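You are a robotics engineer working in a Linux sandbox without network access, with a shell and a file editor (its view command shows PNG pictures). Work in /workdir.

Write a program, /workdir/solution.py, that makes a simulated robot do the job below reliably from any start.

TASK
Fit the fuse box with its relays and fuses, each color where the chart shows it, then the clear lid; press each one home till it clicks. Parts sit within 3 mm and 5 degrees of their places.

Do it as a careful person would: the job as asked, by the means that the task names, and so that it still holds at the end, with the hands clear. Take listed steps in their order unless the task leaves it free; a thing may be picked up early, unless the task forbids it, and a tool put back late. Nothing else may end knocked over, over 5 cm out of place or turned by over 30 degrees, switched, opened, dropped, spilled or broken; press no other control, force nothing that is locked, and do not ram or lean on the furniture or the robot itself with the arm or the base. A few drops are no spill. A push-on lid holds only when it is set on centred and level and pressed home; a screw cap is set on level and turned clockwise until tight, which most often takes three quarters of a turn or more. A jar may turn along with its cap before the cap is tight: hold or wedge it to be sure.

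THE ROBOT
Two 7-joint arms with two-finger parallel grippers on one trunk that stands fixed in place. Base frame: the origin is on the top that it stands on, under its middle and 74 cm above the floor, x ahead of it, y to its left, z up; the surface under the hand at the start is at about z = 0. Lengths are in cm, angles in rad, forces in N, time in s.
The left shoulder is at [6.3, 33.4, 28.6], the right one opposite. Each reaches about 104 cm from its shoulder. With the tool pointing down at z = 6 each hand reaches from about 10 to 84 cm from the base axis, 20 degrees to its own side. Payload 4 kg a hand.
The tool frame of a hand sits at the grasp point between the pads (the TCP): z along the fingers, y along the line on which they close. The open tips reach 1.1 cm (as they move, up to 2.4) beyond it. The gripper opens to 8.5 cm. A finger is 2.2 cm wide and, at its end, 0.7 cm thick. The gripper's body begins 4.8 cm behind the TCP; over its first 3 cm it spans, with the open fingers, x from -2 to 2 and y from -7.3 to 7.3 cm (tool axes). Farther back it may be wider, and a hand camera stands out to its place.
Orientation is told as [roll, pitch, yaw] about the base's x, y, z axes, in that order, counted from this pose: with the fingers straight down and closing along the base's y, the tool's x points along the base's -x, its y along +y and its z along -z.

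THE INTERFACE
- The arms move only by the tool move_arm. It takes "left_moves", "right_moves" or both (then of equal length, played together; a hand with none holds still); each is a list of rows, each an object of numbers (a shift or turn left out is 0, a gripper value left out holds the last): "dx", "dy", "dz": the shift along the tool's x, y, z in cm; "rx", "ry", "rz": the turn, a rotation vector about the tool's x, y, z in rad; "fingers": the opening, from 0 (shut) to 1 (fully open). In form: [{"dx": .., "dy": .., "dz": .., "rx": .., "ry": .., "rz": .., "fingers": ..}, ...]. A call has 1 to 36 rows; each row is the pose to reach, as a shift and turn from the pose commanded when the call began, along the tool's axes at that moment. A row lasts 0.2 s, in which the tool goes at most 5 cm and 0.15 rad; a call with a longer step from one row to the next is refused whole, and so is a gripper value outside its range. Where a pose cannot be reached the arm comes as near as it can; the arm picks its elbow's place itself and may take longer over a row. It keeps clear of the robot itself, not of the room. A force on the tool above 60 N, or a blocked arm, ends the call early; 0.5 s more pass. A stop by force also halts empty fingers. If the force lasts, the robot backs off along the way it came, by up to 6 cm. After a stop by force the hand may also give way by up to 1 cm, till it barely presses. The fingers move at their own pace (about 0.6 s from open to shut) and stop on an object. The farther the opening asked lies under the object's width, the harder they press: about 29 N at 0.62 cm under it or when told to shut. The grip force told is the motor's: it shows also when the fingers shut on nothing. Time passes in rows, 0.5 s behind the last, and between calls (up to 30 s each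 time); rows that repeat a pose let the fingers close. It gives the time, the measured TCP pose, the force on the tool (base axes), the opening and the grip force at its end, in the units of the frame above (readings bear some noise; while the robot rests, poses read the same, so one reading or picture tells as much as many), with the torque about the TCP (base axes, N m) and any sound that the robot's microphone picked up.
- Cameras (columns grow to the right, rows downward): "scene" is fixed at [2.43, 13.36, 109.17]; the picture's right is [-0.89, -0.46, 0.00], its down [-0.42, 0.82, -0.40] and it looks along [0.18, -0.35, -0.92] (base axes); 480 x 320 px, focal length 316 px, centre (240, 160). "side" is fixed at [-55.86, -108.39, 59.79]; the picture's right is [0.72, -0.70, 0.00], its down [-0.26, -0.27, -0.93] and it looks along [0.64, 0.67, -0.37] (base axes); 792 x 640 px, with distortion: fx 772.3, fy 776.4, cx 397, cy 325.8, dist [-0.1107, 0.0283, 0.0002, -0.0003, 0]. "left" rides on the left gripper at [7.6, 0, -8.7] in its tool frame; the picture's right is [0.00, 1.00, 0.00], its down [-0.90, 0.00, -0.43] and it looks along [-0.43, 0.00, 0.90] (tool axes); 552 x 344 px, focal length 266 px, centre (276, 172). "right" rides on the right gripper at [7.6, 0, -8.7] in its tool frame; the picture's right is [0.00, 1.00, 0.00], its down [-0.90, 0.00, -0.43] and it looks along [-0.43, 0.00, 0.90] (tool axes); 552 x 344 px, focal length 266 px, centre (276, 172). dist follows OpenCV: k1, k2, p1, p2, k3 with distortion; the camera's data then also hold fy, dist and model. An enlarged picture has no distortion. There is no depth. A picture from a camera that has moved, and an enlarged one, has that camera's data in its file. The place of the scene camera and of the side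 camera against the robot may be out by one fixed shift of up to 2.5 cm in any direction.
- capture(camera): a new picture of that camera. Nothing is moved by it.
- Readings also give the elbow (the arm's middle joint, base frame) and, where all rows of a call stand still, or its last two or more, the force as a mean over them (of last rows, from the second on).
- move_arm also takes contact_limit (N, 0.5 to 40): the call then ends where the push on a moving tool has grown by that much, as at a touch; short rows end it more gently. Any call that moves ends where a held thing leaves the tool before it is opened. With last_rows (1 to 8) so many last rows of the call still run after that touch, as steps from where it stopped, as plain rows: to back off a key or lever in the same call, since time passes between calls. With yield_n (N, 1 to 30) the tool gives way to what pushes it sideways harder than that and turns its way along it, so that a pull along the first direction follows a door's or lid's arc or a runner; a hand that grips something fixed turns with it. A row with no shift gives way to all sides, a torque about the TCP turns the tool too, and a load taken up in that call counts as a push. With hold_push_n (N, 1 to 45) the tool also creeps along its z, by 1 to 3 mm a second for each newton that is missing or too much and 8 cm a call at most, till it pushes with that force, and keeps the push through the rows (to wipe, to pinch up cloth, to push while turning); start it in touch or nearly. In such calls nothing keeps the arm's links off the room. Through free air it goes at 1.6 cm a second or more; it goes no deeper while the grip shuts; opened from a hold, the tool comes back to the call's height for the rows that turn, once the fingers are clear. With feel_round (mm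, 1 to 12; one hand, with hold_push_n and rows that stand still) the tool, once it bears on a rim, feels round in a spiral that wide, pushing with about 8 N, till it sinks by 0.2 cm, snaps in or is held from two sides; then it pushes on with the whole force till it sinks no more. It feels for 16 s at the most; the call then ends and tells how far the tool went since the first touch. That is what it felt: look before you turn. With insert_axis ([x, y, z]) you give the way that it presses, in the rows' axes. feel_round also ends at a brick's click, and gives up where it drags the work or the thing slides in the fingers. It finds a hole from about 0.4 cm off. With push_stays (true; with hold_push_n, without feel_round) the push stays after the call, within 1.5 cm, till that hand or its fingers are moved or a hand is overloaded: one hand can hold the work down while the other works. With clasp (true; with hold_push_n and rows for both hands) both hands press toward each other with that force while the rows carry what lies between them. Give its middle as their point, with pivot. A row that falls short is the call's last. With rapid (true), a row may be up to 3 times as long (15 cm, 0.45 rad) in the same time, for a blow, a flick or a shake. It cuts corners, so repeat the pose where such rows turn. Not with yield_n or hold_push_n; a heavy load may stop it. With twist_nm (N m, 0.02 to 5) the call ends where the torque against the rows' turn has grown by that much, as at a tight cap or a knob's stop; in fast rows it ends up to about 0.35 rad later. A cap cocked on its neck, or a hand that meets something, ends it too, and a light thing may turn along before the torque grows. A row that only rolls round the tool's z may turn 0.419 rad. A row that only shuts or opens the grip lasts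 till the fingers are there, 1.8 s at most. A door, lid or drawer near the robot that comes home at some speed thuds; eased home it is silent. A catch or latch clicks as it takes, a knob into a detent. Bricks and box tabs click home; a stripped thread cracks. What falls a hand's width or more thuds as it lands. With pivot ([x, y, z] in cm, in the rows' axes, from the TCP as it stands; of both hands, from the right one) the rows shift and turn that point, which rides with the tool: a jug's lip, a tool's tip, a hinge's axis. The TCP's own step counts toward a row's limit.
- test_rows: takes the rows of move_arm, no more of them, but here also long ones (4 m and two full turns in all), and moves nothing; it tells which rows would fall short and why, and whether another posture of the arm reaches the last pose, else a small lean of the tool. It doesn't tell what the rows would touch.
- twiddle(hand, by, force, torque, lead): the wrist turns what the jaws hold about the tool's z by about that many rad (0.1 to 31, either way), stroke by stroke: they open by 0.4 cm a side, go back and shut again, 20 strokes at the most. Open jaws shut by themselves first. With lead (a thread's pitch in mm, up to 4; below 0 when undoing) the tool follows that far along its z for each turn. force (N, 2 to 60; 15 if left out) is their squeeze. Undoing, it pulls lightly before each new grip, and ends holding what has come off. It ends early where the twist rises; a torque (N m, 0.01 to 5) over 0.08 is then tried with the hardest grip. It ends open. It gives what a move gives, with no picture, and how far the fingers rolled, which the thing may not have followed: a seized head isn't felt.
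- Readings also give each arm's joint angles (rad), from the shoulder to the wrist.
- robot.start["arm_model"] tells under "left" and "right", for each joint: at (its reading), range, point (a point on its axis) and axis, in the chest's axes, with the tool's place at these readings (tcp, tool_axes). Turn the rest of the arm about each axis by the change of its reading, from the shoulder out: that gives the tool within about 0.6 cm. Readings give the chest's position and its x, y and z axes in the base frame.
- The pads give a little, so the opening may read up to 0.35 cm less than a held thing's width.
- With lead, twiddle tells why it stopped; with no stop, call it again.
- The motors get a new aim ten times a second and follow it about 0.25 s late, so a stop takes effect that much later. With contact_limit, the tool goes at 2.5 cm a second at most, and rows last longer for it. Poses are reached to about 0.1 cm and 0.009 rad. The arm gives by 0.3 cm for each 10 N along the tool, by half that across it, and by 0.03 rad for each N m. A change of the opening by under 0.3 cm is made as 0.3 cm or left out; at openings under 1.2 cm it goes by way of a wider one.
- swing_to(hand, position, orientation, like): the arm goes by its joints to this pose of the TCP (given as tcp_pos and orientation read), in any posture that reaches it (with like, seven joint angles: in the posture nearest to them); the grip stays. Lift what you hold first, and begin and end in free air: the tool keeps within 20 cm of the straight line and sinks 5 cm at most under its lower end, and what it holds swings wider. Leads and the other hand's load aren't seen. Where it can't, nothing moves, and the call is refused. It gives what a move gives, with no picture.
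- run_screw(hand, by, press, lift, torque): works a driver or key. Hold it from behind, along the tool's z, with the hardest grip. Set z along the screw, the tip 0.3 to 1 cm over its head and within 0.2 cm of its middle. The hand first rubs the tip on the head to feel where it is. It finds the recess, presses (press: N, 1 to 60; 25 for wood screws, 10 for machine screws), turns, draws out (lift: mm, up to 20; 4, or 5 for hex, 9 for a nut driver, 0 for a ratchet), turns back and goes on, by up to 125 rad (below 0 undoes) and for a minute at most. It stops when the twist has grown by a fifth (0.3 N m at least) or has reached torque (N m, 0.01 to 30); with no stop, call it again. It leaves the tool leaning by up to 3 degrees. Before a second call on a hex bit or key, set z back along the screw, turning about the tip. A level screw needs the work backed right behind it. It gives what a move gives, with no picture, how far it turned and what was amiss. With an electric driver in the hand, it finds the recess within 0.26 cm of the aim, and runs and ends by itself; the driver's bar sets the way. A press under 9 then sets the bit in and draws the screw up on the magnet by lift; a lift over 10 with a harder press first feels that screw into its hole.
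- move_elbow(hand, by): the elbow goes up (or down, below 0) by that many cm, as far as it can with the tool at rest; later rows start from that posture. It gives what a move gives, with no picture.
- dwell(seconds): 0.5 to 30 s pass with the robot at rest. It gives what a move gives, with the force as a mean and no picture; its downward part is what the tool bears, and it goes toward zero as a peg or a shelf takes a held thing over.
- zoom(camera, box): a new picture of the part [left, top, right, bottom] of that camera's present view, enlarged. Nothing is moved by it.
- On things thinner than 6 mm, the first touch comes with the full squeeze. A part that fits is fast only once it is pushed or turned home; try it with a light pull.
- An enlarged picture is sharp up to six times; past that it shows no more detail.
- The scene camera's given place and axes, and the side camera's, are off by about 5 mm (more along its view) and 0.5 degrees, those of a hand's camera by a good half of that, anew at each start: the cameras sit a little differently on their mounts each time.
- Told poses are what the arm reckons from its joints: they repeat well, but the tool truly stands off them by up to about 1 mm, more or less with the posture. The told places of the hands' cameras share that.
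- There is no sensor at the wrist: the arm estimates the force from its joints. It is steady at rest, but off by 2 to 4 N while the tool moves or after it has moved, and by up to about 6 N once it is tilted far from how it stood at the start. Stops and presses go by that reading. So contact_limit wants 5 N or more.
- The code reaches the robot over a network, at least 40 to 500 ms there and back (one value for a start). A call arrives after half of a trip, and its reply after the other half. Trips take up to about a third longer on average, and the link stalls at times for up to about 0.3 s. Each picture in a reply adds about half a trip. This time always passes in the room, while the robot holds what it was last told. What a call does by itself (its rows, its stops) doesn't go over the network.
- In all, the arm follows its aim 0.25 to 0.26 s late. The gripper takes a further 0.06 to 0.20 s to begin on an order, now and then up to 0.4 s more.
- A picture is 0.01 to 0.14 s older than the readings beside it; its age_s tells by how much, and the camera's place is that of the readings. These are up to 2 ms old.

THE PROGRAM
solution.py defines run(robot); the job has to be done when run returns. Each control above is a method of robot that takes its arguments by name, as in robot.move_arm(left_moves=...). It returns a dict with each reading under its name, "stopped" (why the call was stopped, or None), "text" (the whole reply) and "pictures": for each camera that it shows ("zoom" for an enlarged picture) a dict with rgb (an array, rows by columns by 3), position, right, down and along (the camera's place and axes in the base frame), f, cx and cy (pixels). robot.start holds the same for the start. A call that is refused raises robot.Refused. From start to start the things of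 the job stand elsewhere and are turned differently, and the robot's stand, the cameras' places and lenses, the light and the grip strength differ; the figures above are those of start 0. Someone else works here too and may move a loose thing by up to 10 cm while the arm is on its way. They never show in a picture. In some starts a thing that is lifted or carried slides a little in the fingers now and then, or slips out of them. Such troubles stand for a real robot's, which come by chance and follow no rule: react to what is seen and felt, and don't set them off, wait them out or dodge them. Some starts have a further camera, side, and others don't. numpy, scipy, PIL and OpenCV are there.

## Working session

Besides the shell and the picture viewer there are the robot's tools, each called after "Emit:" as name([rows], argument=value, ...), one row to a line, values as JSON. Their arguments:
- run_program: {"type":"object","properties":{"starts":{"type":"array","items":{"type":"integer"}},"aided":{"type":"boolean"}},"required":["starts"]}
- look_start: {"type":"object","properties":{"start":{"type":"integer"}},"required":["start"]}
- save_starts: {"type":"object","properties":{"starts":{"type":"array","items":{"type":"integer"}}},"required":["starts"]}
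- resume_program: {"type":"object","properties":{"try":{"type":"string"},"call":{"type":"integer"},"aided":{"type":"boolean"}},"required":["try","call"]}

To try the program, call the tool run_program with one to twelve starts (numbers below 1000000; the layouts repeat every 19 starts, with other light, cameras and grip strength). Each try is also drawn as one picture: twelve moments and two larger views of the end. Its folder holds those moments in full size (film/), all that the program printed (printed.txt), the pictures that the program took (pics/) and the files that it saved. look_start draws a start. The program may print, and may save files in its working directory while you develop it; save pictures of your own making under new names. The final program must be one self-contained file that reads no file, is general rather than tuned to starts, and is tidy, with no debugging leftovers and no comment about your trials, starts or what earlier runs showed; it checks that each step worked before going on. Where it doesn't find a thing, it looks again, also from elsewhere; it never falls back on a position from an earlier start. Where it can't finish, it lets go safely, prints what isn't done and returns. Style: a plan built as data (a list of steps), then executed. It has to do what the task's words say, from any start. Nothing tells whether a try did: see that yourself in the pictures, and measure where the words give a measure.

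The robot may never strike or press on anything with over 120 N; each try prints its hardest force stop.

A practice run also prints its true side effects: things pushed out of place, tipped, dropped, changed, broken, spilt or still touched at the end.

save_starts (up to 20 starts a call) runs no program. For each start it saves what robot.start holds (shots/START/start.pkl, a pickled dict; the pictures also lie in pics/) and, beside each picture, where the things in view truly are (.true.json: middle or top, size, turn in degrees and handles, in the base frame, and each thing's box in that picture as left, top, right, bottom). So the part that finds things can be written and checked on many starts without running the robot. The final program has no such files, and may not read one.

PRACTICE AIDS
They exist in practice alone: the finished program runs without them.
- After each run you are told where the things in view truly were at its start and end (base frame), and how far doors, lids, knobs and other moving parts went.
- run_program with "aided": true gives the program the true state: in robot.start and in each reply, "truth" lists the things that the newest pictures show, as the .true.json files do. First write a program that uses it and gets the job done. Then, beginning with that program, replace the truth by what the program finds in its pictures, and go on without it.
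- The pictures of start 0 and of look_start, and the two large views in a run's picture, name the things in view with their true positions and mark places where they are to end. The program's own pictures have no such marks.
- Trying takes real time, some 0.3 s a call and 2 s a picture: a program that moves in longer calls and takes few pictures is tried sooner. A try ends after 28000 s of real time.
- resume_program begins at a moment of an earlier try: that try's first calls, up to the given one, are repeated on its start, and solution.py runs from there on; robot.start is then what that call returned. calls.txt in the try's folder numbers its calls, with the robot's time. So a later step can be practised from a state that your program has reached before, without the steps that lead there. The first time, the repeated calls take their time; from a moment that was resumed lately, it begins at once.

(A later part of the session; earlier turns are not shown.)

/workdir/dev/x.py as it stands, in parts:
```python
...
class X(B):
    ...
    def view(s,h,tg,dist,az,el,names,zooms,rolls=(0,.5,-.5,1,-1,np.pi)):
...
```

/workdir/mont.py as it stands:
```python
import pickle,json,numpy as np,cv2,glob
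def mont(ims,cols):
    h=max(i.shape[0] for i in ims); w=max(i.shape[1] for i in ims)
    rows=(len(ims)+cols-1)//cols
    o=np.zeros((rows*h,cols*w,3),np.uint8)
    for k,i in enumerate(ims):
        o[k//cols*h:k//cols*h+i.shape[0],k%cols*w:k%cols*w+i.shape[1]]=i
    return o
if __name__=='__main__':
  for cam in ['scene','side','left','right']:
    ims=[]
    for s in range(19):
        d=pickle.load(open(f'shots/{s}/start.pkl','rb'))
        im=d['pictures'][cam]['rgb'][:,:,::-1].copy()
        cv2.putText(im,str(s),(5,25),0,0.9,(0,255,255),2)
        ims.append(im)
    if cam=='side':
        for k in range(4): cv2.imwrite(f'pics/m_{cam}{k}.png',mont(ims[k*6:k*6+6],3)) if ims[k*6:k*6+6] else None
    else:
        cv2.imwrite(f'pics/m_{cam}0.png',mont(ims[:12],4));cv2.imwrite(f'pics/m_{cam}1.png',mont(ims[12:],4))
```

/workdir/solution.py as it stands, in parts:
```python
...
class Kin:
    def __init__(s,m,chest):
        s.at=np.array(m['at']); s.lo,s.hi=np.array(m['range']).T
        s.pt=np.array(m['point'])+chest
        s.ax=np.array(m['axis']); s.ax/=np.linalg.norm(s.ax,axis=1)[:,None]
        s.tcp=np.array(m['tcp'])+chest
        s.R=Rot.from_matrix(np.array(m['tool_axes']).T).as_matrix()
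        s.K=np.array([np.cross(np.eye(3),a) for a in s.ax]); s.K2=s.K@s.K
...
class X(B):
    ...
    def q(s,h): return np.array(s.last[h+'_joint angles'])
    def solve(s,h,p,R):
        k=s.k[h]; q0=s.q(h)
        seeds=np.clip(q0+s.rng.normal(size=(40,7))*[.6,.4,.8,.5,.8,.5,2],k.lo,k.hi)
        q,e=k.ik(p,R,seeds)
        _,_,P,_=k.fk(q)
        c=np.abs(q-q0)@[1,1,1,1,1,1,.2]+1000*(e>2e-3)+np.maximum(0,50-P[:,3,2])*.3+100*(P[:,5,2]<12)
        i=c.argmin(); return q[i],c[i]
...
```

View /workdir/pics/a.png

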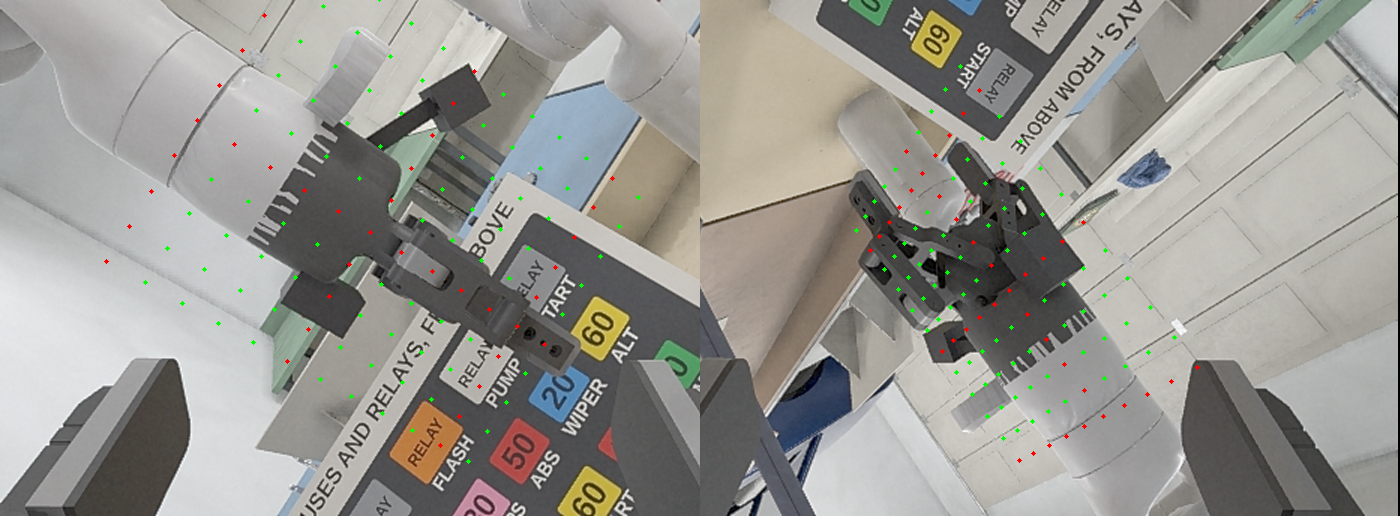

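```bash
cd /workdir
mkdir -p src; cat > mk <<'E'
#!/bin/bash
cd /workdir; python3 - "$@" <<'P'
import sys,glob
parts=[open(f).read().strip('\n') for f in sorted(glob.glob('src/*.py'))+sys.argv[1:]]
open('solution.py','w').write('\n\n\n'.join(parts)+'\n')
P
python3 -c "import ast;ast.parse(open('/workdir/solution.py').read())"
E
chmod +x mk
cat > src/a_head.py <<'E'
"""Fit a fuse box with its relays and fuses as its chart shows, then close it with its lid.

The parts lie on their sides.  Each is taken with a slanted hand, stood upright on the
bench, taken again from above, set into its socket and pressed home.  Lengths are in cm,
angles in rad, forces in N; a pose is a 4 x 4 matrix in the base frame.
"""
import heapq
import itertools
from collections import Counter, namedtuple
from dataclasses import dataclass

import cv2
import numpy as np
from scipy.optimize import least_squares
from scipy.spatial.transform import Rotation

HANDS = ("left", "right")
UP = np.array([0.0, 0.0, 1.0])

# A part's frame lies in the middle of its body, x along its wide side, z toward its printed top.
# half: half sizes of the body; pins: their length below it; seat: height of the middle when home.
Kind = namedtuple("Kind", "name half pins seat")
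DECK = 4.0
FUSE = Kind("fuse", (0.85, 0.7, 1.45), 0.0, DECK + 0.25)
RELAY = Kind("relay", (1.5, 1.2, 1.275), 1.05, DECK + 1.275)
LID = Kind("lid", (3.2, 0.6, 0.85), 4.1, 8.0)
LID_HALF = (10.8, 7.8)
KIND_OF = {"red": FUSE, "pink": FUSE, "yellow": FUSE, "green": FUSE, "blue": FUSE,
           "orange": RELAY, "gray": RELAY, "white": RELAY, "black": LID}

# The box's frame lies on the bench under its middle, x along the rows, y toward the relays.
Socket = namedtuple("Socket", "kind x y")
SOCKETS = ([Socket(RELAY, 4.8 * i - 7.2, 4.7) for i in range(4)]
           + [Socket(FUSE, 3.6 * i - 7.2, y) for y in (0.0, -4.4) for i in range(5)])
BOX_HALF = (10.6, 7.6)
OUTLINE = (3.24, 2.68)
LABEL_DROP = {RELAY: 2.0, FUSE: 1.45}
LABEL_HEIGHT = 0.63

# The chart's face, and the drawing of the box on it.
CHART_HALF = (21.0, 15.0)
CHART_ROWS = {4.7: 7.95, 0.0: 0.7, -4.4: -6.3}
CHART_SCALE = 1.8


class Trouble(Exception):
    """A step did not go as meant; the job looks again and goes on from what it then sees."""


# ---------------------------------------------------------------------------- poses

def pose(rotation=np.eye(3), position=(0.0, 0.0, 0.0)):
    result = np.eye(4)
    result[:3, :3], result[:3, 3] = rotation, position
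    return result


def shift(x=0.0, y=0.0, z=0.0):
    return pose(position=(x, y, z))


def turn(axis, angle):
    i, j = {"x": (1, 2), "y": (2, 0), "z": (0, 1)}[axis]
    result = np.eye(4)
    result[i, i] = result[j, j] = np.cos(angle)
    result[j, i], result[i, j] = np.sin(angle), -np.sin(angle)
    return result


def planar(x, y, yaw, z=0.0):
    return shift(x, y, z) @ turn("z", yaw)


def nudge(six):
    """The pose of a shift and a rotation vector."""
    return pose(Rotation.from_rotvec(six[3:]).as_matrix(), six[:3])


def difference(start, end):
    """The shift and rotation vector that lead from one pose to another, in the first one's axes."""
    step = np.linalg.inv(start) @ end
    return np.concatenate([step[:3, 3], Rotation.from_matrix(step[:3, :3]).as_rotvec()])


def carry(frame, points):
    return np.asarray(points, float) @ frame[:3, :3].T + frame[:3, 3]


def corners(half):
    return np.array(list(itertools.product((-1, 1), repeat=3))) * half


def heading(frame):
    return np.arctan2(frame[1, 0], frame[0, 0])


def apart(first, second):
    """The distance over the bench between two poses."""
    return np.linalg.norm(first[:2, 3] - second[:2, 3])


def wrap(angle):
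    return (angle + np.pi) % (2 * np.pi) - np.pi


def unit(vectors):
    return vectors / np.linalg.norm(vectors, axis=-1, keepdims=True)


DOWN = turn("y", np.pi)
CHART_FACE = shift(0, -9.75, 0.6) @ turn("x", np.pi / 3) @ shift(y=CHART_HALF[1])
E
cat > src/b_arm.py <<'E'
# ---------------------------------------------------------------------------- arms and free space

PAD_HALF = 1.1
CAMERA = shift(7.65, 0, -8.67) @ turn("y", -0.4436) @ turn("z", np.pi / 2)


def finger_reach(opening):
    """How far the finger tips stand out beyond the TCP."""
    return np.interp(opening, (1.7, 3.0, 4.3, 6.5, 8.5), (2.38, 2.33, 2.17, 1.76, 1.07))


def hand_balls(opening):
    """Balls (x, y, z, radius) that cover wrist, cameras and gripper, in the tool frame."""
    tip, side = finger_reach(opening), opening / 2
    balls = [(0, 0, -26, 5.4), (0, 0, -21, 5.0), (0, 0, -16, 4.9), (0, 0, -11.5, 4.7),
             (0, 0, -7.5, 3.2), (8.4, 0, -10, 2.6), (5.5, 0, -11, 1.6), (-4.7, 0, -9.8, 2.8),
             (6, 0, -15.7, 2.8)]
    for sign in (-1, 1):
        balls += [(5.7, 3 * sign, -15.7, 2.8), (0, 4.2 * sign, -7, 2.6),
                  (0, (side / 2 + 3.4) * sign, tip / 2 - 5.4, 2.3),
                  (0, (side + 1.2) * sign, tip - 4.6, 1.6)]
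        balls += [(x, (side + 0.37) * sign, tip - back, 0.42)
                  for x in (-0.7, 0.7) for back in (0.42, 1.4, 2.5)]
    return np.array(balls, float)


def spin(axis, angles):
    """Rotation matrices about one axis."""
    skew = np.cross(np.eye(3), axis)
    angles = angles[:, None, None]
    return np.eye(3) + np.sin(angles) * skew + (1 - np.cos(angles)) * (skew @ skew)


class Arm:
    """The kinematics of one arm; every method works on a batch of postures or poses."""

    MARGIN = 0.1

    def __init__(self, model, chest):
        self.home = np.array(model["at"])
        self.low, self.high = np.array(model["range"]).T
        self.points = carry(chest, model["point"])
        self.axes = unit(np.array(model["axis"]) @ chest[:3, :3].T)
        axes = Rotation.from_matrix(np.array(model["tool_axes"]).T).as_matrix()
        self.tool = chest @ pose(axes, model["tcp"])
        tool, points, axes = (part[0] for part in self.forward(np.zeros(7)))
        self.signs = np.sign(axes.sum(1))
        self.straight = tool[:3, :3]
        self.shoulder = np.append(points[0, :2], points[1, 2])
        self.lengths = np.diff([points[1, 2], points[3, 2], points[5, 2], tool[2, 3]])

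    def forward(self, joints):
        """Tool poses, and the points and axes of the joints."""
        moved = np.atleast_2d(joints) - self.home
        frame = np.tile(np.eye(4), (len(moved), 1, 1))
        points, axes = np.empty((2, len(moved), 7, 3))
        for j in range(7):
            rotation = frame[:, :3, :3]
            points[:, j] = rotation @ self.points[j] + frame[:, :3, 3]
            axes[:, j] = rotation @ self.axes[j]
            frame[:, :3, :3] = rotation @ spin(self.axes[j], moved[:, j])
            frame[:, :3, 3] = points[:, j] - frame[:, :3, :3] @ self.points[j]
        return frame @ self.tool, points, axes

    def follow(self, targets, joints, rounds=5):
        """The postures nearest the given ones that reach the targets, and whether they do."""
        joints = np.array(np.atleast_2d(joints))
        for _ in range(rounds):
            tool, points, axes = self.forward(joints)
            slip = targets[..., :3, :3] @ tool[:, :3, :3].transpose(0, 2, 1)
            miss = np.hstack([(targets[..., :3, 3] - tool[:, :3, 3]) / 30,
                              Rotation.from_matrix(slip).as_rotvec()])
            lever = np.cross(axes, tool[:, None, :3, 3] - points) / 30
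            slope = np.concatenate([lever, axes], 2)
            damped = slope.transpose(0, 2, 1) @ slope + 2e-4 * np.eye(6)
            step = (slope @ np.linalg.solve(damped, miss[..., None]))[..., 0]
            joints += step / np.maximum(1, np.abs(step).max(1, keepdims=True) / 0.4)
        inside = ((joints > self.low + self.MARGIN) & (joints < self.high - self.MARGIN)).all(1)
        return joints, inside & (joints[:, 3] > 0.25) & (np.linalg.norm(miss, axis=1) < 2e-3)

    def postures(self, targets, swivels=(0.0, -0.45, 0.45, -0.9, 0.9)):
        """Postures that reach the targets: the target's index, the joints, and how strained."""
        upper, fore, hand = self.lengths
        span = targets[:, :3, 3] - hand * targets[:, :3, 2] - self.shoulder
        length = np.linalg.norm(span, axis=1)
        near = np.flatnonzero((length < upper + fore - 0.5) & (length > 25))
        index, swivel = np.repeat(near, len(swivels)), np.tile(swivels, len(near))
        if not len(index):
            return index, np.empty((0, 7)), swivel
        span, length = span[index], length[index, None]
        side = unit(np.cross(UP, span))
        lifted = (np.cos(swivel)[:, None] * np.cross(unit(span), side)
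                  + np.sin(swivel)[:, None] * side)
        along = (upper ** 2 + length ** 2 - fore ** 2) / (2 * length)
        elbow = along * unit(span) + np.sqrt(upper ** 2 - along ** 2) * lifted
        ahead = np.where((elbow[:, :2] * span[:, :2]).sum(1) < 0, -1, 1)
        angles, rotation = [], np.eye(3)
        for link, sign in ((elbow, ahead), (span - elbow, 1), (targets[index, :3, 2], 1)):
            x, y, z = (unit(link)[:, None] @ rotation)[:, 0].T
            angles += [np.arctan2(sign * y, sign * x), sign * np.arccos(np.clip(z, -1, 1))]
            rotation = rotation @ spin(UP, angles[-2]) @ spin((0, 1, 0), angles[-1])
        rest = rotation.transpose(0, 2, 1) @ targets[index, :3, :3] @ self.straight.T
        angles.append(np.arctan2(rest[:, 1, 0], rest[:, 0, 0]))
        joints = np.stack(angles, 1) * self.signs
        likely = ((joints > self.low) & (joints < self.high)).all(1)
        index, swivel, joints = index[likely], swivel[likely], joints[likely]
        if not len(index):
            return index, joints, swivel
        joints, reached = self.follow(targets[index], joints)
        room = np.minimum(joints - self.low, self.high - joints)
        strain = np.abs(swivel) + 4 * np.maximum(0, 0.45 - room).sum(1)
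        return index[reached], joints[reached], strain[reached]

    def rods(self, joints):
        """Column, upper arm, forearm, hand and camera as (start, end, radius)."""
        tool, points, _ = (part[0] for part in self.forward(joints))
        return [(self.shoulder * (1, 1, 0), self.shoulder, 5.2), (points[1], points[3], 6.5),
                (points[3], points[5], 6.0), (points[5], carry(tool, (0, 0, -4)), 7.0),
                (carry(tool, (5, 0, -16)), carry(tool, (7, 0, -10)), 5.0)]

    def balls(self, joints, tool_balls):
        """Centres and radii of balls that cover the links (the first nine) and the hand."""
        tool, points, _ = self.forward(joints)
        share = np.array([0.3, 0.55, 0.8, 1.0, 0.2, 0.4, 0.6, 0.8, 1.0])[:, None]
        start, end = points[:, [1] * 4 + [3] * 5], points[:, [3] * 4 + [5] * 5]
        hand = tool_balls[:, :3] @ tool[:, :3, :3].transpose(0, 2, 1) + tool[:, None, :3, 3]
        radii = np.append([7, 7, 7.5, 8.5, 7, 6.5, 6.5, 6.5, 7], tool_balls[:, 3])
        return np.concatenate([start + share * (end - start), hand], 1), radii


def block_distance(points, block):
    frame, half = block
    beyond = np.abs((points - frame[:3, 3]) @ frame[:3, :3]) - half
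    return np.linalg.norm(np.maximum(beyond, 0), axis=-1) + np.minimum(beyond.max(-1), 0)


def rod_distance(points, start, end, radius):
    line = end - start
    share = np.clip(((points - start) * line).sum(-1) / (line * line).sum(-1), 0, 1)
    return np.linalg.norm(points - start - share[..., None] * line, axis=-1) - radius


# What stands fixed on the robot's own footing: the camera mast and the arms' sockets.
MAST_RODS = [(np.array([0, 0, -1.0]), np.array([0, 0, 2.0]), 5.2),
             (np.array([0, 0, 2.0]), np.array([0, 0, 7.0]), 4.0),
             (np.array([0, 0, 11.0]), np.array([-22, 0, 91.0]), 2.6)]
MAST_BLOCKS = [(shift(-2.2, 0, 10), (9.6, 2.8, 1.4)), (shift(-8.4, 0, 10.5), (3.4, 3.4, 2.0))]


class Space:
    """The free space of one arm with its opening and load, while all else stands still."""

    def __init__(self, arm, rods, blocks, low_blocks, tool_balls):
        self.arm, self.rods, self.blocks, self.low_blocks = arm, rods, blocks, low_blocks
        self.tool_balls = tool_balls

    def clearance(self, joints):
        """The least distance between the arm and anything else, up to 4 cm, for each posture."""
        centres, radii = self.arm.balls(joints, self.tool_balls)
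        gap = centres[..., 2] - radii + 0.4
        for rod in self.rods:
            gap = np.minimum(gap, rod_distance(centres, *rod) - radii)
        for frame, half in self.blocks + self.low_blocks:
            extent = np.abs(frame[:3, :3]) @ half + 4
            near = (np.abs(centres - frame[:3, 3]) < extent + radii[:, None]).all(-1)
            if any(frame is low for low, _ in self.low_blocks):
                near[:, :8] = False
            distance = block_distance(centres[near], (frame, half)) - radii[near.nonzero()[1]]
            gap[near] = np.minimum(gap[near], distance)
        shoulder = self.arm.shoulder
        column = rod_distance(centres[:, 8:], shoulder * (1, 1, 0), shoulder, 5.4)
        upper = rod_distance(centres[:, 8:], shoulder, centres[:, 3:4], 5.6)
        gap[:, 8:] = np.minimum(gap[:, 8:], np.minimum(column, upper) - radii[8:])
        return np.minimum(gap.min(1), 4)

    def stroke(self, joints, path):
        """Follow straight lines through the poses of path (batch, stop): joints, least clearance."""
        worst = self.clearance(joints)
        for target in path.transpose(1, 0, 2, 3):
            joints, reached = self.arm.follow(target, joints, 4)
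            worst = np.minimum(worst, np.where(reached, self.clearance(joints), -np.inf))
        return joints, worst

    def route(self, start, goal, rng):
        """Postures between which the joints can move straight from start to goal, or None."""
        ends = np.array([start, goal])
        slack = np.maximum(0, 2.0 - self.clearance(ends)) + 0.05

        def free(i, j):
            count = int(np.abs(nodes[i] - nodes[j]) @ (40, 40, 30, 30, 18, 18, 7)) + 3
            line = np.linspace(nodes[i], nodes[j], count)
            away = np.abs(line[:, None] - ends).max(2)
            needed = 2.0 - (slack * np.clip(1.5 - 3 * away, 0, 1)).max(1)
            return (self.clearance(line) >= needed).all()

        nodes, tools = ends, self.arm.forward(ends)[0]
        for rise in (5, 12, 22, 32):
            raised, reached = self.arm.follow(shift(z=rise) @ tools, ends, 8)
            nodes = np.vstack([nodes, raised[reached]])
        known = {}
        for count in (0, 30, 80):
            mix = rng.random((count, 1))
            extra = start + mix * (goal - start) + rng.normal(0, 0.4, (count, 7))
            extra[:, 1] -= 0.25
            extra = np.clip(extra, self.arm.low + 0.15, self.arm.high - 0.15)
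            if count:
                nodes = np.vstack([nodes, extra[self.clearance(extra) > 2.5]])
            queue, done = [(0.0, 0.0, [0])], set()
            while queue:
                _, cost, way = heapq.heappop(queue)
                last, edge = way[-1], tuple(way[-2:])
                if last in done:
                    continue
                if len(way) > 1:
                    if edge not in known:
                        known[edge] = free(*edge)
                    if not known[edge]:
                        continue
                if last == 1:
                    return nodes[way[1:]]
                done.add(last)
                for n in set(range(len(nodes))) - done:
                    further = cost + 0.3 + np.linalg.norm(nodes[n] - nodes[last])
                    guess = further + np.linalg.norm(nodes[n] - goal)
                    heapq.heappush(queue, (guess, further, way + [n]))
        return None
E
cat > t9.py <<'E'
import pickle,time
for f in ('a_head','b_arm'): exec(open(f'src/{f}.py').read())
np.set_printoptions(precision=3,suppress=True,linewidth=150)
d=pickle.load(open('shots/0/start.pkl','rb'))
chest=pose(np.array(d['chest axes']).T,d['chest position'])
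for h in HANDS:
    a=Arm(d['arm_model'][h],chest); print(a.signs,a.lengths,a.shoulder)
    p=d['pictures'][h]; T=pose(DOWN[:3,:3],d[h+'_tcp_pos'])
    print(difference(T@CAMERA,pose(np.array([p['right'],p['down'],p['along']]).T,p['position'])))
    Ts=np.array([shift(x,a.shoulder[1]*.5,3)@turn('z',y)@DOWN for x in range(10,90,5) for y in np.arange(0,6.28,.2)])
    t=time.time(); i,q,s=a.postures(Ts); print(len(Ts),len(i),len(set(i)),time.time()-t, Ts[i,0,3].min(),Ts[i,0,3].max(),np.abs(a.forward(q)[0]-Ts[i]).max())
    sp=Space(a,MAST_RODS,MAST_BLOCKS,[],hand_balls(3))
    t=time.time(); c=sp.clearance(q); print(time.time()-t,np.percentile(c,[0,10,50]))
    t=time.time(); r=sp.route(q[c>0][3],q[c>0][-5],np.random.default_rng(0)); print(time.time()-t,r)
E
python3 t9.py
```

```text
[-1.  1.  1.  1.  1.  1.  1.] [42.08  31.439 30.95 ] [ 6.   33.   28.58]
[-0.02  -0.009 -0.027 -0.     0.001  0.001]
512 1503 320 0.03944110870361328 30.0 75.0 1.836042429204099e-11
0.03209948539733887 [1.07 1.07 1.07]
0.02573418617248535 [[ 1.515  0.801  1.405  2.35  -1.044  0.96  -2.543]
 [ 0.325  1.241  0.474  0.464 -0.448  1.484 -2.777]
 [ 0.336  1.286  0.468  0.528 -0.456  1.382 -2.761]]
[ 1.  1. -1.  1. -1.  1. -1.] [42.077 31.427 30.95 ] [  6.   -33.    28.58]
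[-0.1   -0.004  0.031  0.     0.001  0.001]
512 1503 320 0.031187772750854492 30.0 75.0 1.800515292416094e-11
0.024974822998046875 [1.07 1.07 1.07]
0.018888473510742188 [[-0.256  0.877 -1.338  2.293  1.12   0.981  1.328]
 [ 0.073  1.381 -0.922  0.492  0.907  1.457  2.398]]
```

```bash
cd /workdir; cat > src/c_see.py <<'E'
# ---------------------------------------------------------------------------- pictures

# Tints are (log red/green, log blue/green) against the bench, which is each picture's gray card.
WOOD = np.array([0.11, -0.22])
HUES = {"red": -4, "pink": 23, "blue": 146, "green": -145, "yellow": -83, "orange": -54}


class Picture:
    """One picture, with its camera's corrected pose and its colours against the bench."""

    def __init__(self, shot, fix, bench=None):
        self.rgb = np.ascontiguousarray(shot["rgb"], np.uint8)
        axes = np.array([shot["right"], shot["down"], shot["along"]]).T
        self.told = pose(Rotation.from_matrix(axes).as_matrix(), shot["position"])
        self.frame = self.told @ fix
        self.focal, self.centre = shot["f"], np.array([shot["cx"], shot["cy"]]) - 0.5
        self.shape = self.rgb.shape[:2]
        self.hidden = np.zeros(self.shape, bool)
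        logs = np.log(cv2.GaussianBlur(self.rgb.astype(np.float32), (0, 0), 0.8) + 1)
        tint = np.dstack([logs[..., 0] - logs[..., 1], logs[..., 2] - logs[..., 1]])
        self.bench, woody = (WOOD, np.log(130)) if bench is None else bench, None
        for width in (0.16, 0.09, 0.06):
            woody = (np.linalg.norm(tint - self.bench[0], axis=2) < width) & (logs[..., 1] > 4.1)
            if woody.mean() > 0.03:
                self.bench = np.median(tint[woody], 0), np.median(logs[..., 1][woody])
        self.tint, self.light = tint - self.bench[0], logs[..., 1] - self.bench[1]
        self.off_wood = np.linalg.norm(self.tint, axis=2)
        self.vivid = np.linalg.norm(self.tint + WOOD, axis=2)
        self.hue = np.degrees(np.arctan2(self.tint[..., 1] + WOOD[1], self.tint[..., 0] + WOOD[0]))
        self.wood = (self.off_wood < 0.11) & (self.light > -1.0)

    def project(self, points):
        """Pixels of points; those behind the camera land far outside."""
        local = (np.asarray(points, float) - self.frame[:3, 3]) @ self.frame[:3, :3]
        return self.centre + self.focal * local[..., :2] / np.maximum(local[..., 2:], 1e-3)

    def scale(self, point):
        """Pixels for each cm at a point."""
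        return self.focal / max((point - self.frame[:3, 3]) @ self.frame[:3, 2], 1e-3)

    def onto(self, pixels, height, frame=None):
        """Where the sight lines of pixels meet a level plane."""
        frame = self.frame if frame is None else frame
        flat = (np.asarray(pixels, float) - self.centre) / self.focal
        sight = flat @ frame[:3, :2].T + frame[:3, 2]
        return frame[:3, 3] + sight * (height - frame[2, 3]) / np.minimum(sight[..., 2:], -1e-3)

    def sample(self, image, points):
        """The values of an image at points; zero outside the picture."""
        column, row = np.moveaxis(np.rint(np.clip(self.project(points), -9, 9999)).astype(int), -1, 0)
        inside = (column >= 0) & (column < self.shape[1]) & (row >= 0) & (row < self.shape[0])
        return image[row * inside, column * inside] * inside

    def flatten(self, image, plane, half, scale):
        """An image as seen square on to a plane, with the plane's y along the rows."""
        x, y = np.meshgrid(*(np.arange(-round(h * scale), round(h * scale) + 1) / scale for h in half))
        pixels = self.project(carry(plane, np.dstack([x, y, 0 * x]))).astype(np.float32)
        return cv2.remap(image, pixels[..., 0], pixels[..., 1], cv2.INTER_LINEAR)

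    def cover(self, points):
        """The pixels that the convex hull of points covers."""
        mask = np.zeros(self.shape, np.uint8)
        ahead = (points - self.frame[:3, 3]) @ self.frame[:3, 2] > 0.5
        if ahead.sum() > 2:
            pixels = np.clip(self.project(points[ahead]), -9999, 9999)
            cv2.fillConvexPoly(mask, cv2.convexHull(np.rint(pixels).astype(np.int32)), 1)
        return mask > 0

    def cover_blocks(self, blocks, margin=0.0):
        mask = np.zeros(self.shape, bool)
        for frame, half in blocks:
            mask |= self.cover(carry(frame, corners(np.add(half, margin))))
        return mask

    def cover_rods(self, rods):
        mask = np.zeros(self.shape, np.uint8)
        for start, end, radius in rods:
            for point in np.linspace(start, end, int(np.linalg.norm(end - start) / radius * 2) + 2):
                size = radius * self.scale(point)
                if size < self.focal:
                    pixel = np.clip(self.project(point), -9999, 9999)
                    cv2.circle(mask, tuple(int(v) for v in pixel), int(size), 1, -1)
        return mask > 0


def spread(half_x, half_y, step, z=0.0):
    """Points over a rectangle."""
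    x, y = np.meshgrid(*(np.linspace(-h, h, round(2 * h / step) + 1) for h in (half_x, half_y)))
    return np.column_stack([x.ravel(), y.ravel(), np.full(x.size, z)])


def rim(half_x, half_y, step, z=0.0):
    """Points round a rectangle."""
    points = spread(half_x, half_y, step, z)
    return points[(np.abs(points[:, :2]) > np.array([half_x, half_y]) - 1e-6).any(1)]


def search(picture, model, middle, reach, swing):
    """Slide a model, a list of (points, mask they should lie on), over the bench near a pose.

    Gives the best pose and its score: 1 if all fits, 0 if nothing is seen.
    """
    maps = [cv2.GaussianBlur(np.where(picture.hidden, 0, np.where(mask, 1.0, -1.0)), (0, 0), 1.5)
            for _, mask in model]
    best, step, yaw_step = (*middle[:2, 3], heading(middle)), min(2.0, reach / 3), min(0.16, swing / 2)
    while True:
        places = spread(reach, reach, step) + (*best[:2], 0)
        yaws = best[2] + np.linspace(-swing, swing, round(2 * swing / yaw_step) + 1)
        scores = np.array([np.mean([picture.sample(image, places[:, None] + carry(turn("z", yaw), points)).mean(1)
                                    for (points, _), image in zip(model, maps)], 0) for yaw in yaws])
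        i, j = np.unravel_index(scores.argmax(), scores.shape)
        best = (*places[j, :2], yaws[i])
        if step < 0.2:
            return planar(*best), scores[i, j]
        reach, swing, step, yaw_step = 2 * step, 2 * yaw_step, step / 2, yaw_step / 2


def find_box(picture, middle, reach):
    """The box as a dark slab on wood; which long side is its front stays open."""
    dark = (picture.light < -0.4) & (picture.vivid < 0.2)
    plain = picture.vivid < 0.15
    model = [(rim(BOX_HALF[0] - 0.8, BOX_HALF[1] - 0.6, 2.5, DECK), dark),
             (spread(7, 4.5, 3.5, DECK), plain | dark),
             (rim(BOX_HALF[0] + 1, BOX_HALF[1] + 1, 2.5, DECK), ~dark),
             (rim(BOX_HALF[0] + 4.5, BOX_HALF[1] + 4.5, 4, DECK), picture.wood)]
    return search(picture, model, middle, reach, np.pi / 2)


def chart_field(socket):
    """Points in a socket's coloured field on the chart, in the chart's frame."""
    half = (2.5, 1.75) if socket.kind is RELAY else (1.95, 1.45)
    return carry(CHART_FACE @ shift(socket.x * CHART_SCALE, CHART_ROWS[socket.y]), rim(*half, 0.9))


def find_chart(picture, middle, reach, swing):
    """The chart as vivid fields on a dark panel within a pale margin."""
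    dark = (picture.light < -0.4) & (picture.vivid < 0.25)
    pale = (picture.light > -0.3) & (picture.vivid < 0.13)
    fields = np.vstack([chart_field(s)[::4] for s in SOCKETS if s.kind is FUSE])
    gaps = [(x, y, 0) for x in (-17.8, -16.5, -9.75, -3.25, 3.25, 9.75, 16.5, 17.8) for y in (-6.3, 0.7)]
    gaps += [(x, y, 0) for x in (-17.8, -8.6, 0, 8.6, 17.8) for y in (8, 10.5)]
    margin = np.vstack([rim(20, 11.9, 4) + (0, 0.1, 0), spread(18, 0, 4) + (0, -14, 0)])
    model = [(fields, picture.vivid > 0.35), (carry(CHART_FACE, gaps), dark),
             (carry(CHART_FACE, margin), pale)]
    return search(picture, model, middle, reach, swing)


def hue_name(hue):
    return min(HUES, key=lambda name: abs(wrap(np.radians(hue - HUES[name]))))


def read_chart(picture, chart):
    """The colour that the chart shows for each socket; None where a field is not in view."""
    def median(image, points):
        return np.median(picture.sample(image, carry(chart, points)))

    margin = carry(CHART_FACE, rim(20, 14, 1))
    margin = margin[picture.sample(~picture.hidden & (picture.vivid < 0.15), carry(chart, margin))]
    colours = []
    for socket in SOCKETS:
        field = chart_field(socket)
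        field = field[picture.sample(~picture.hidden, carry(chart, field))]
        if len(field) < 8 or len(margin) < 20:
            colours.append(None)
            continue
        tint = [median(picture.tint[..., i], field) - median(picture.tint[..., i], margin) for i in (0, 1)]
        light = median(picture.light, field) - median(picture.light, margin)
        if np.hypot(*tint) > 0.25:
            colour = hue_name(np.degrees(np.arctan2(tint[1], tint[0])))
        else:
            colour = "white" if light > -0.22 else "gray" if light > -0.85 else None
        colours.append(colour if KIND_OF.get(colour) is socket.kind else None)
    return colours


# The white print on the deck: a word under each socket and a frame round each relay's.
MARKS = np.array([(s.x - 0.02, s.y - LABEL_DROP[s.kind]) for s in SOCKETS]
                 + [(s.x, s.y) for s in SOCKETS if s.kind is RELAY])


def find_marks(picture, box, slack):
    """The marks seen within slack of their places: index in MARKS -> (pixel, width)."""
    scale, half, deck = 50, np.array([10.6, 7.6]), box @ shift(z=DECK)
    flat = picture.flatten(picture.rgb.min(2).astype(np.float32), deck, half, scale)
    ground = cv2.morphologyEx(flat, cv2.MORPH_OPEN, np.ones((21, 21)))
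    ink = flat - ground
    white = (ink > 0.45 * cv2.dilate(ink, np.ones((31, 31)))) & (ink > 0.45 * ground + 12)
    joined = cv2.morphologyEx(np.uint8(white), cv2.MORPH_CLOSE, np.ones((1, 17)))
    marks = {}
    for left, top, width, height, _ in cv2.connectedComponentsWithStats(joined)[2][1:]:
        size = np.array([width, height]) / scale
        middle = (np.array([left, top]) - 0.5) / scale + size / 2 - half
        index = int(np.linalg.norm(MARKS - middle, axis=1).argmin())
        if index < len(SOCKETS):
            fits = abs(size[1] - LABEL_HEIGHT - 0.02) < 0.06 + slack / 6 and 1.4 < size[0] < 3.15
        else:
            fits = (np.abs(size - OUTLINE - 0.08) < 0.08 + slack / 6).all()
        if fits and np.linalg.norm(MARKS[index] - middle) < slack:
            marks[index] = picture.project(carry(deck, (*middle, 0))), size[0]
    return marks


def fit_box(views, box, fix, free_camera):
    """The box's pose, and if freed the camera's fix, that best explain (picture, marks) views.

    Gives both, and the miss of each mark.
    """
    def unpack(values):
        return box @ planar(*values[:3]), nudge(values[3:]) if free_camera else fix

    def misses(values):
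        new_box, new_fix = unpack(values)
        return np.vstack([picture.onto([pixel for pixel, _ in marks.values()], DECK, picture.told @ new_fix)[:, :2]
                          - carry(new_box, np.pad(MARKS[list(marks)], ((0, 0), (0, 1))))[:, :2]
                          for picture, marks in views if marks])

    def residuals(values):
        doubt = np.array([3, 3, 0.2, 0.5, 0.5, 0.5, 0.008, 0.008, 0.008])[:len(values)]
        return np.append(misses(values) / 0.02, values / doubt)

    start = np.append(np.zeros(3), difference(np.eye(4), fix) if free_camera else [])
    values = least_squares(residuals, start, loss="soft_l1", x_scale="jac").x
    return (*unpack(values), np.linalg.norm(misses(values), axis=1))
E
cat > t10.py <<'E'
import pickle,time,json
for f in ('a_head','b_arm','c_see'): exec(open(f'src/{f}.py').read())
np.set_printoptions(precision=3,suppress=True,linewidth=150)
def L(f): return list(pickle.load(open(f,'rb'))['pictures'].values())[0]
def xyz(T): return np.array([*T[:2,3],np.degrees(heading(T))]).round(1)
for s in range(19):
    d=pickle.load(open(f'shots/{s}/start.pkl','rb'))
    chest=pose(np.array(d['chest axes']).T,d['chest position'])
    p=Picture(d['pictures']['scene'],np.eye(4))
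    p.hidden=p.cover_rods(sum([Arm(d['arm_model'][h],chest).rods(d[h+'_joint angles']) for h in HANDS],[]))
    t=time.time(); box,sc=find_box(p,shift(45,0),45); t1=time.time()-t
    ch,sc2=find_chart(p,box,46,np.pi)
    tr=[t for t in json.load(open(f'shots/{s}/pics/000_scene.true.json'))['things'] if 'chart' in t['name']][0]
    print(s,xyz(box),round(sc,2),xyz(ch)-[*tr['centre'][:2],tr['yaw']],round(sc2,2),xyz(np.linalg.inv(ch)@box),'%.1f %.1f'%(t1,time.time()-t),''.join((c or '-')[0] for c in read_chart(p,ch)))
box=planar(52.1,6.2,np.pi)
ps=[Picture(L(f),np.eye(4)) for f in ['runs/004_start3/bt%d.pkl'%i for i in range(4)]+['runs/003_start3/box_top_0.pkl','runs/003_start3/box_front_0.pkl']]
fix=np.eye(4)
for slack in (1,.3,.2):
    views=[(p,find_marks(p,box,slack)) for p in ps]
    box,fix,miss=fit_box(views,box,fix,True)
    for p in ps: p.frame=p.told@fix
    print([len(m) for _,m in views],box[:2,3],heading(box),difference(np.eye(4),fix),np.percentile(miss,[50,90,100]))
for i in range(18): print(i,np.mean([carry(np.linalg.inv(box),p.onto(m[i][0],DECK))[:2]-MARKS[i] for p,m in views if i in m],0),np.array([m[i][1] for p,m in views if i in m]))
E
python3 t10.py
```

```text
0 [ 27.8  -8.6 -92.3] 0.79 [ 9.5 19.6 60.6] 0.11 [-26.5 -35.8 -58.9] 0.3 0.9 --------------
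1 [ 23.2  -9.4 -90. ] 0.83 [-0.4 -1.6 -1. ] 0.38 [ -8.2 -25.1   4. ] 0.3 0.9 -owg-prby-pyrg
2 [18.5 16.  89. ] 0.86 [-0.6 -1.1 -1.2] 0.68 [ -8.8 -31.4 174.2] 0.4 1.1 -owggprbybpyrg
3 [51.5  6.2  1.1] 0.81 [  -0.7   -0.8 -359.4] 0.52 [  -5.7  -28.1 -179.4] 0.4 1.0 gowggprb-bpyr-
4 [ -1.    0.1 -22.4] 0.42 [-97.5  21.9 -60.8] 0.12 [ -9.2  57.6 126.3] 0.3 0.9 --------------
5 [54.5  6.1 -0.6] 0.83 [ -29.8   -6.3 -151.9] 0.04 [ 48.   28.8 -16.7] 0.3 0.8 --------------
6 [ 23.8   1.  -90. ] 0.77 [-0.3 -0.6  0.4] 0.31 [-17.9 -26.9 -14.4] 0.3 0.8 --wg---by---rg
7 [ 23.9  -9.1 -90.6] 0.83 [ 0.5 -1.  -0.4] 0.41 [  2.9 -34.9  13.8] 0.3 0.8 --wg---by---rg
8 [53.4  5.9 -1.6] 0.84 [-19.7  -7.5 142.4] 0.02 [ 2.7 51.6 34. ] 0.3 0.9 --------------
9 [52.   6.8  3.4] 0.73 [ 0.8  0.1 -1.3] 0.55 [ -1.7 -34.4 177.7] 0.3 0.9 go--gp---bpyrg
10 [53.2  4.8  0. ] 0.82 [ 0.6 -1.6 -0.6] 0.21 [   7.   -34.3 -175.4] 0.3 0.8 gowggprbybpyrg
11 [52.   7.5  3.4] 0.68 [0.1 1.1 0.6] 0.44 [   0.8  -35.8 -166.1] 0.3 0.9 g---gp---bp--g
12 [52.4  5.1 -0.6] 0.82 [ 0.2 -1.5  0.4] 0.44 [  1.6 -32.3 176. ] 0.3 0.8 g---gprbybpyrg
13 [ 26.9  -6.8 -89.4] 0.79 [-1.1  0.9  1. ] 0.74 [ -4.6 -32.5   0.5] 0.3 0.9 gowggprbybpyrg
14 [54.1  6.8 -2.3] 0.77 [ -31.6  -16.7 -282.4] 0.0 [-61.5  21.6 108.1] 0.3 0.8 --------------
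15 [ 26.8  18.  -86.7] 0.79 [-1.7  1.7 -0.6] 0.39 [ -3.2 -35.8  13.8] 0.3 0.8 go--gpr--bpy--
16 [ 22.8  -7.9 -91.1] 0.79 [-0.9 -0.1  0.2] 0.58 [  4.  -34.9  12.7] 0.3 0.9 -----prbybpyrg
17 [26.6  2.4 89. ] 0.79 [-1.8 -0.3  0.3] 0.65 [-22.8 -28.8 162.7] 0.3 0.9 gowggprbybpyrg
18 [ 29.8   6.1 -88.3] 0.82 [ 1.3 -0.4 -1.5] 0.53 [ -1.3 -31.9   5.2] 0.3 0.8 --gg---byb-yrg
[18, 18, 14, 16, 18, 17] [51.965  6.286] 3.141140995724532 [ 0.238  0.017  0.283 -0.003 -0.005 -0.004] [0.019 0.067 0.346]
[18, 17, 14, 13, 18, 15] [52.123  6.298] -3.141520859961564 [ 0.072  0.039  0.288 -0.003 -0.005 -0.004] [0.018 0.055 0.192]
[18, 17, 14, 12, 17, 13] [52.21   6.306] -3.141180086277966 [-0.022  0.05   0.292 -0.003 -0.004 -0.004] [0.014 0.053 0.189]
0 [-0.002  0.002] [1.74 1.72 1.68 1.72 1.72]
1 [-0.005 -0.001] [2.82 2.84 2.84 2.84 2.86]
2 [ 0.02  -0.003] [2.52 2.52 2.5  2.48 2.5  2.52]
3 [ 0.007 -0.001] [2.84 2.84 2.82 2.84 2.84 2.86]
4 [0.006 0.004] [1.7  1.74 1.7  1.7  1.74 1.7 ]
5 [ 0.004 -0.001] [2.86 2.88 2.88 2.86 2.9  2.86]
6 [-0.003 -0.007] [1.78 1.8  1.8  1.82 1.82 1.82]
7 [-0.021 -0.007] [2.9  2.9  2.88 2.88 2.9  2.86]
8 [0.012 0.001] [1.68 1.68 1.7  1.68 1.7  1.64]
9 [0.01  0.008] [2.48 2.5  2.48 2.52 2.48]
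10 [0.01 0.01] [2.82 2.82 2.82 2.72 2.82 2.8 ]
11 [0.007 0.008] [2.82 2.84 2.82 2.82 2.84 2.8 ]
12 [0.008 0.014] [2.36 2.36 2.36 2.36 2.32]
13 [0.042 0.008] [2.52 2.16 2.5  2.5  2.5 ]
14 [-0.014 -0.013] [3.32 3.38 3.42]
15 [-0.015 -0.011] [3.36 3.38 3.42]
16 [-0.012 -0.011] [3.34 3.36 3.4 ]
17 [ 0.011 -0.014] [3.36 3.36 3.4 ]
```

```bash
cd /workdir; cat > ld.py <<'E'
import pickle,time,json,glob,os,sys
for f in sorted(glob.glob('/workdir/src/*.py')): exec(compile(open(f).read(),f,'exec'))
from mont import mont
np.set_printoptions(precision=3,suppress=True,linewidth=170)
def L(f): return list(pickle.load(open(f,'rb'))['pictures'].values())[0]
def xyz(T): return np.array([*T[:2,3],np.degrees(heading(T))]).round(1)
def truth(s,name): return [t for t in json.load(open(f'/workdir/shots/{s}/pics/000_scene.true.json'))['things'] if name in t['name']]
E
cat > t11.py <<'E'
from ld import *
ims=[]
for s in (5,8,14,10,4,0):
    d=pickle.load(open(f'shots/{s}/start.pkl','rb'))
    p=Picture(d['pictures']['scene'],np.eye(4))
    o=np.zeros((*p.shape,3),np.uint8)
    o[p.wood]=(60,120,160); o[(p.light<-.4)&(p.vivid<.25)]=(255,0,0); o[(p.light>-.3)&(p.vivid<.13)]=255; o[p.vivid>.35]=(0,0,255)
    ims.append(o)
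cv2.imwrite('pics/a.png',mont(ims,3))
E
python3 t11.py
```

```text
(no output)
```

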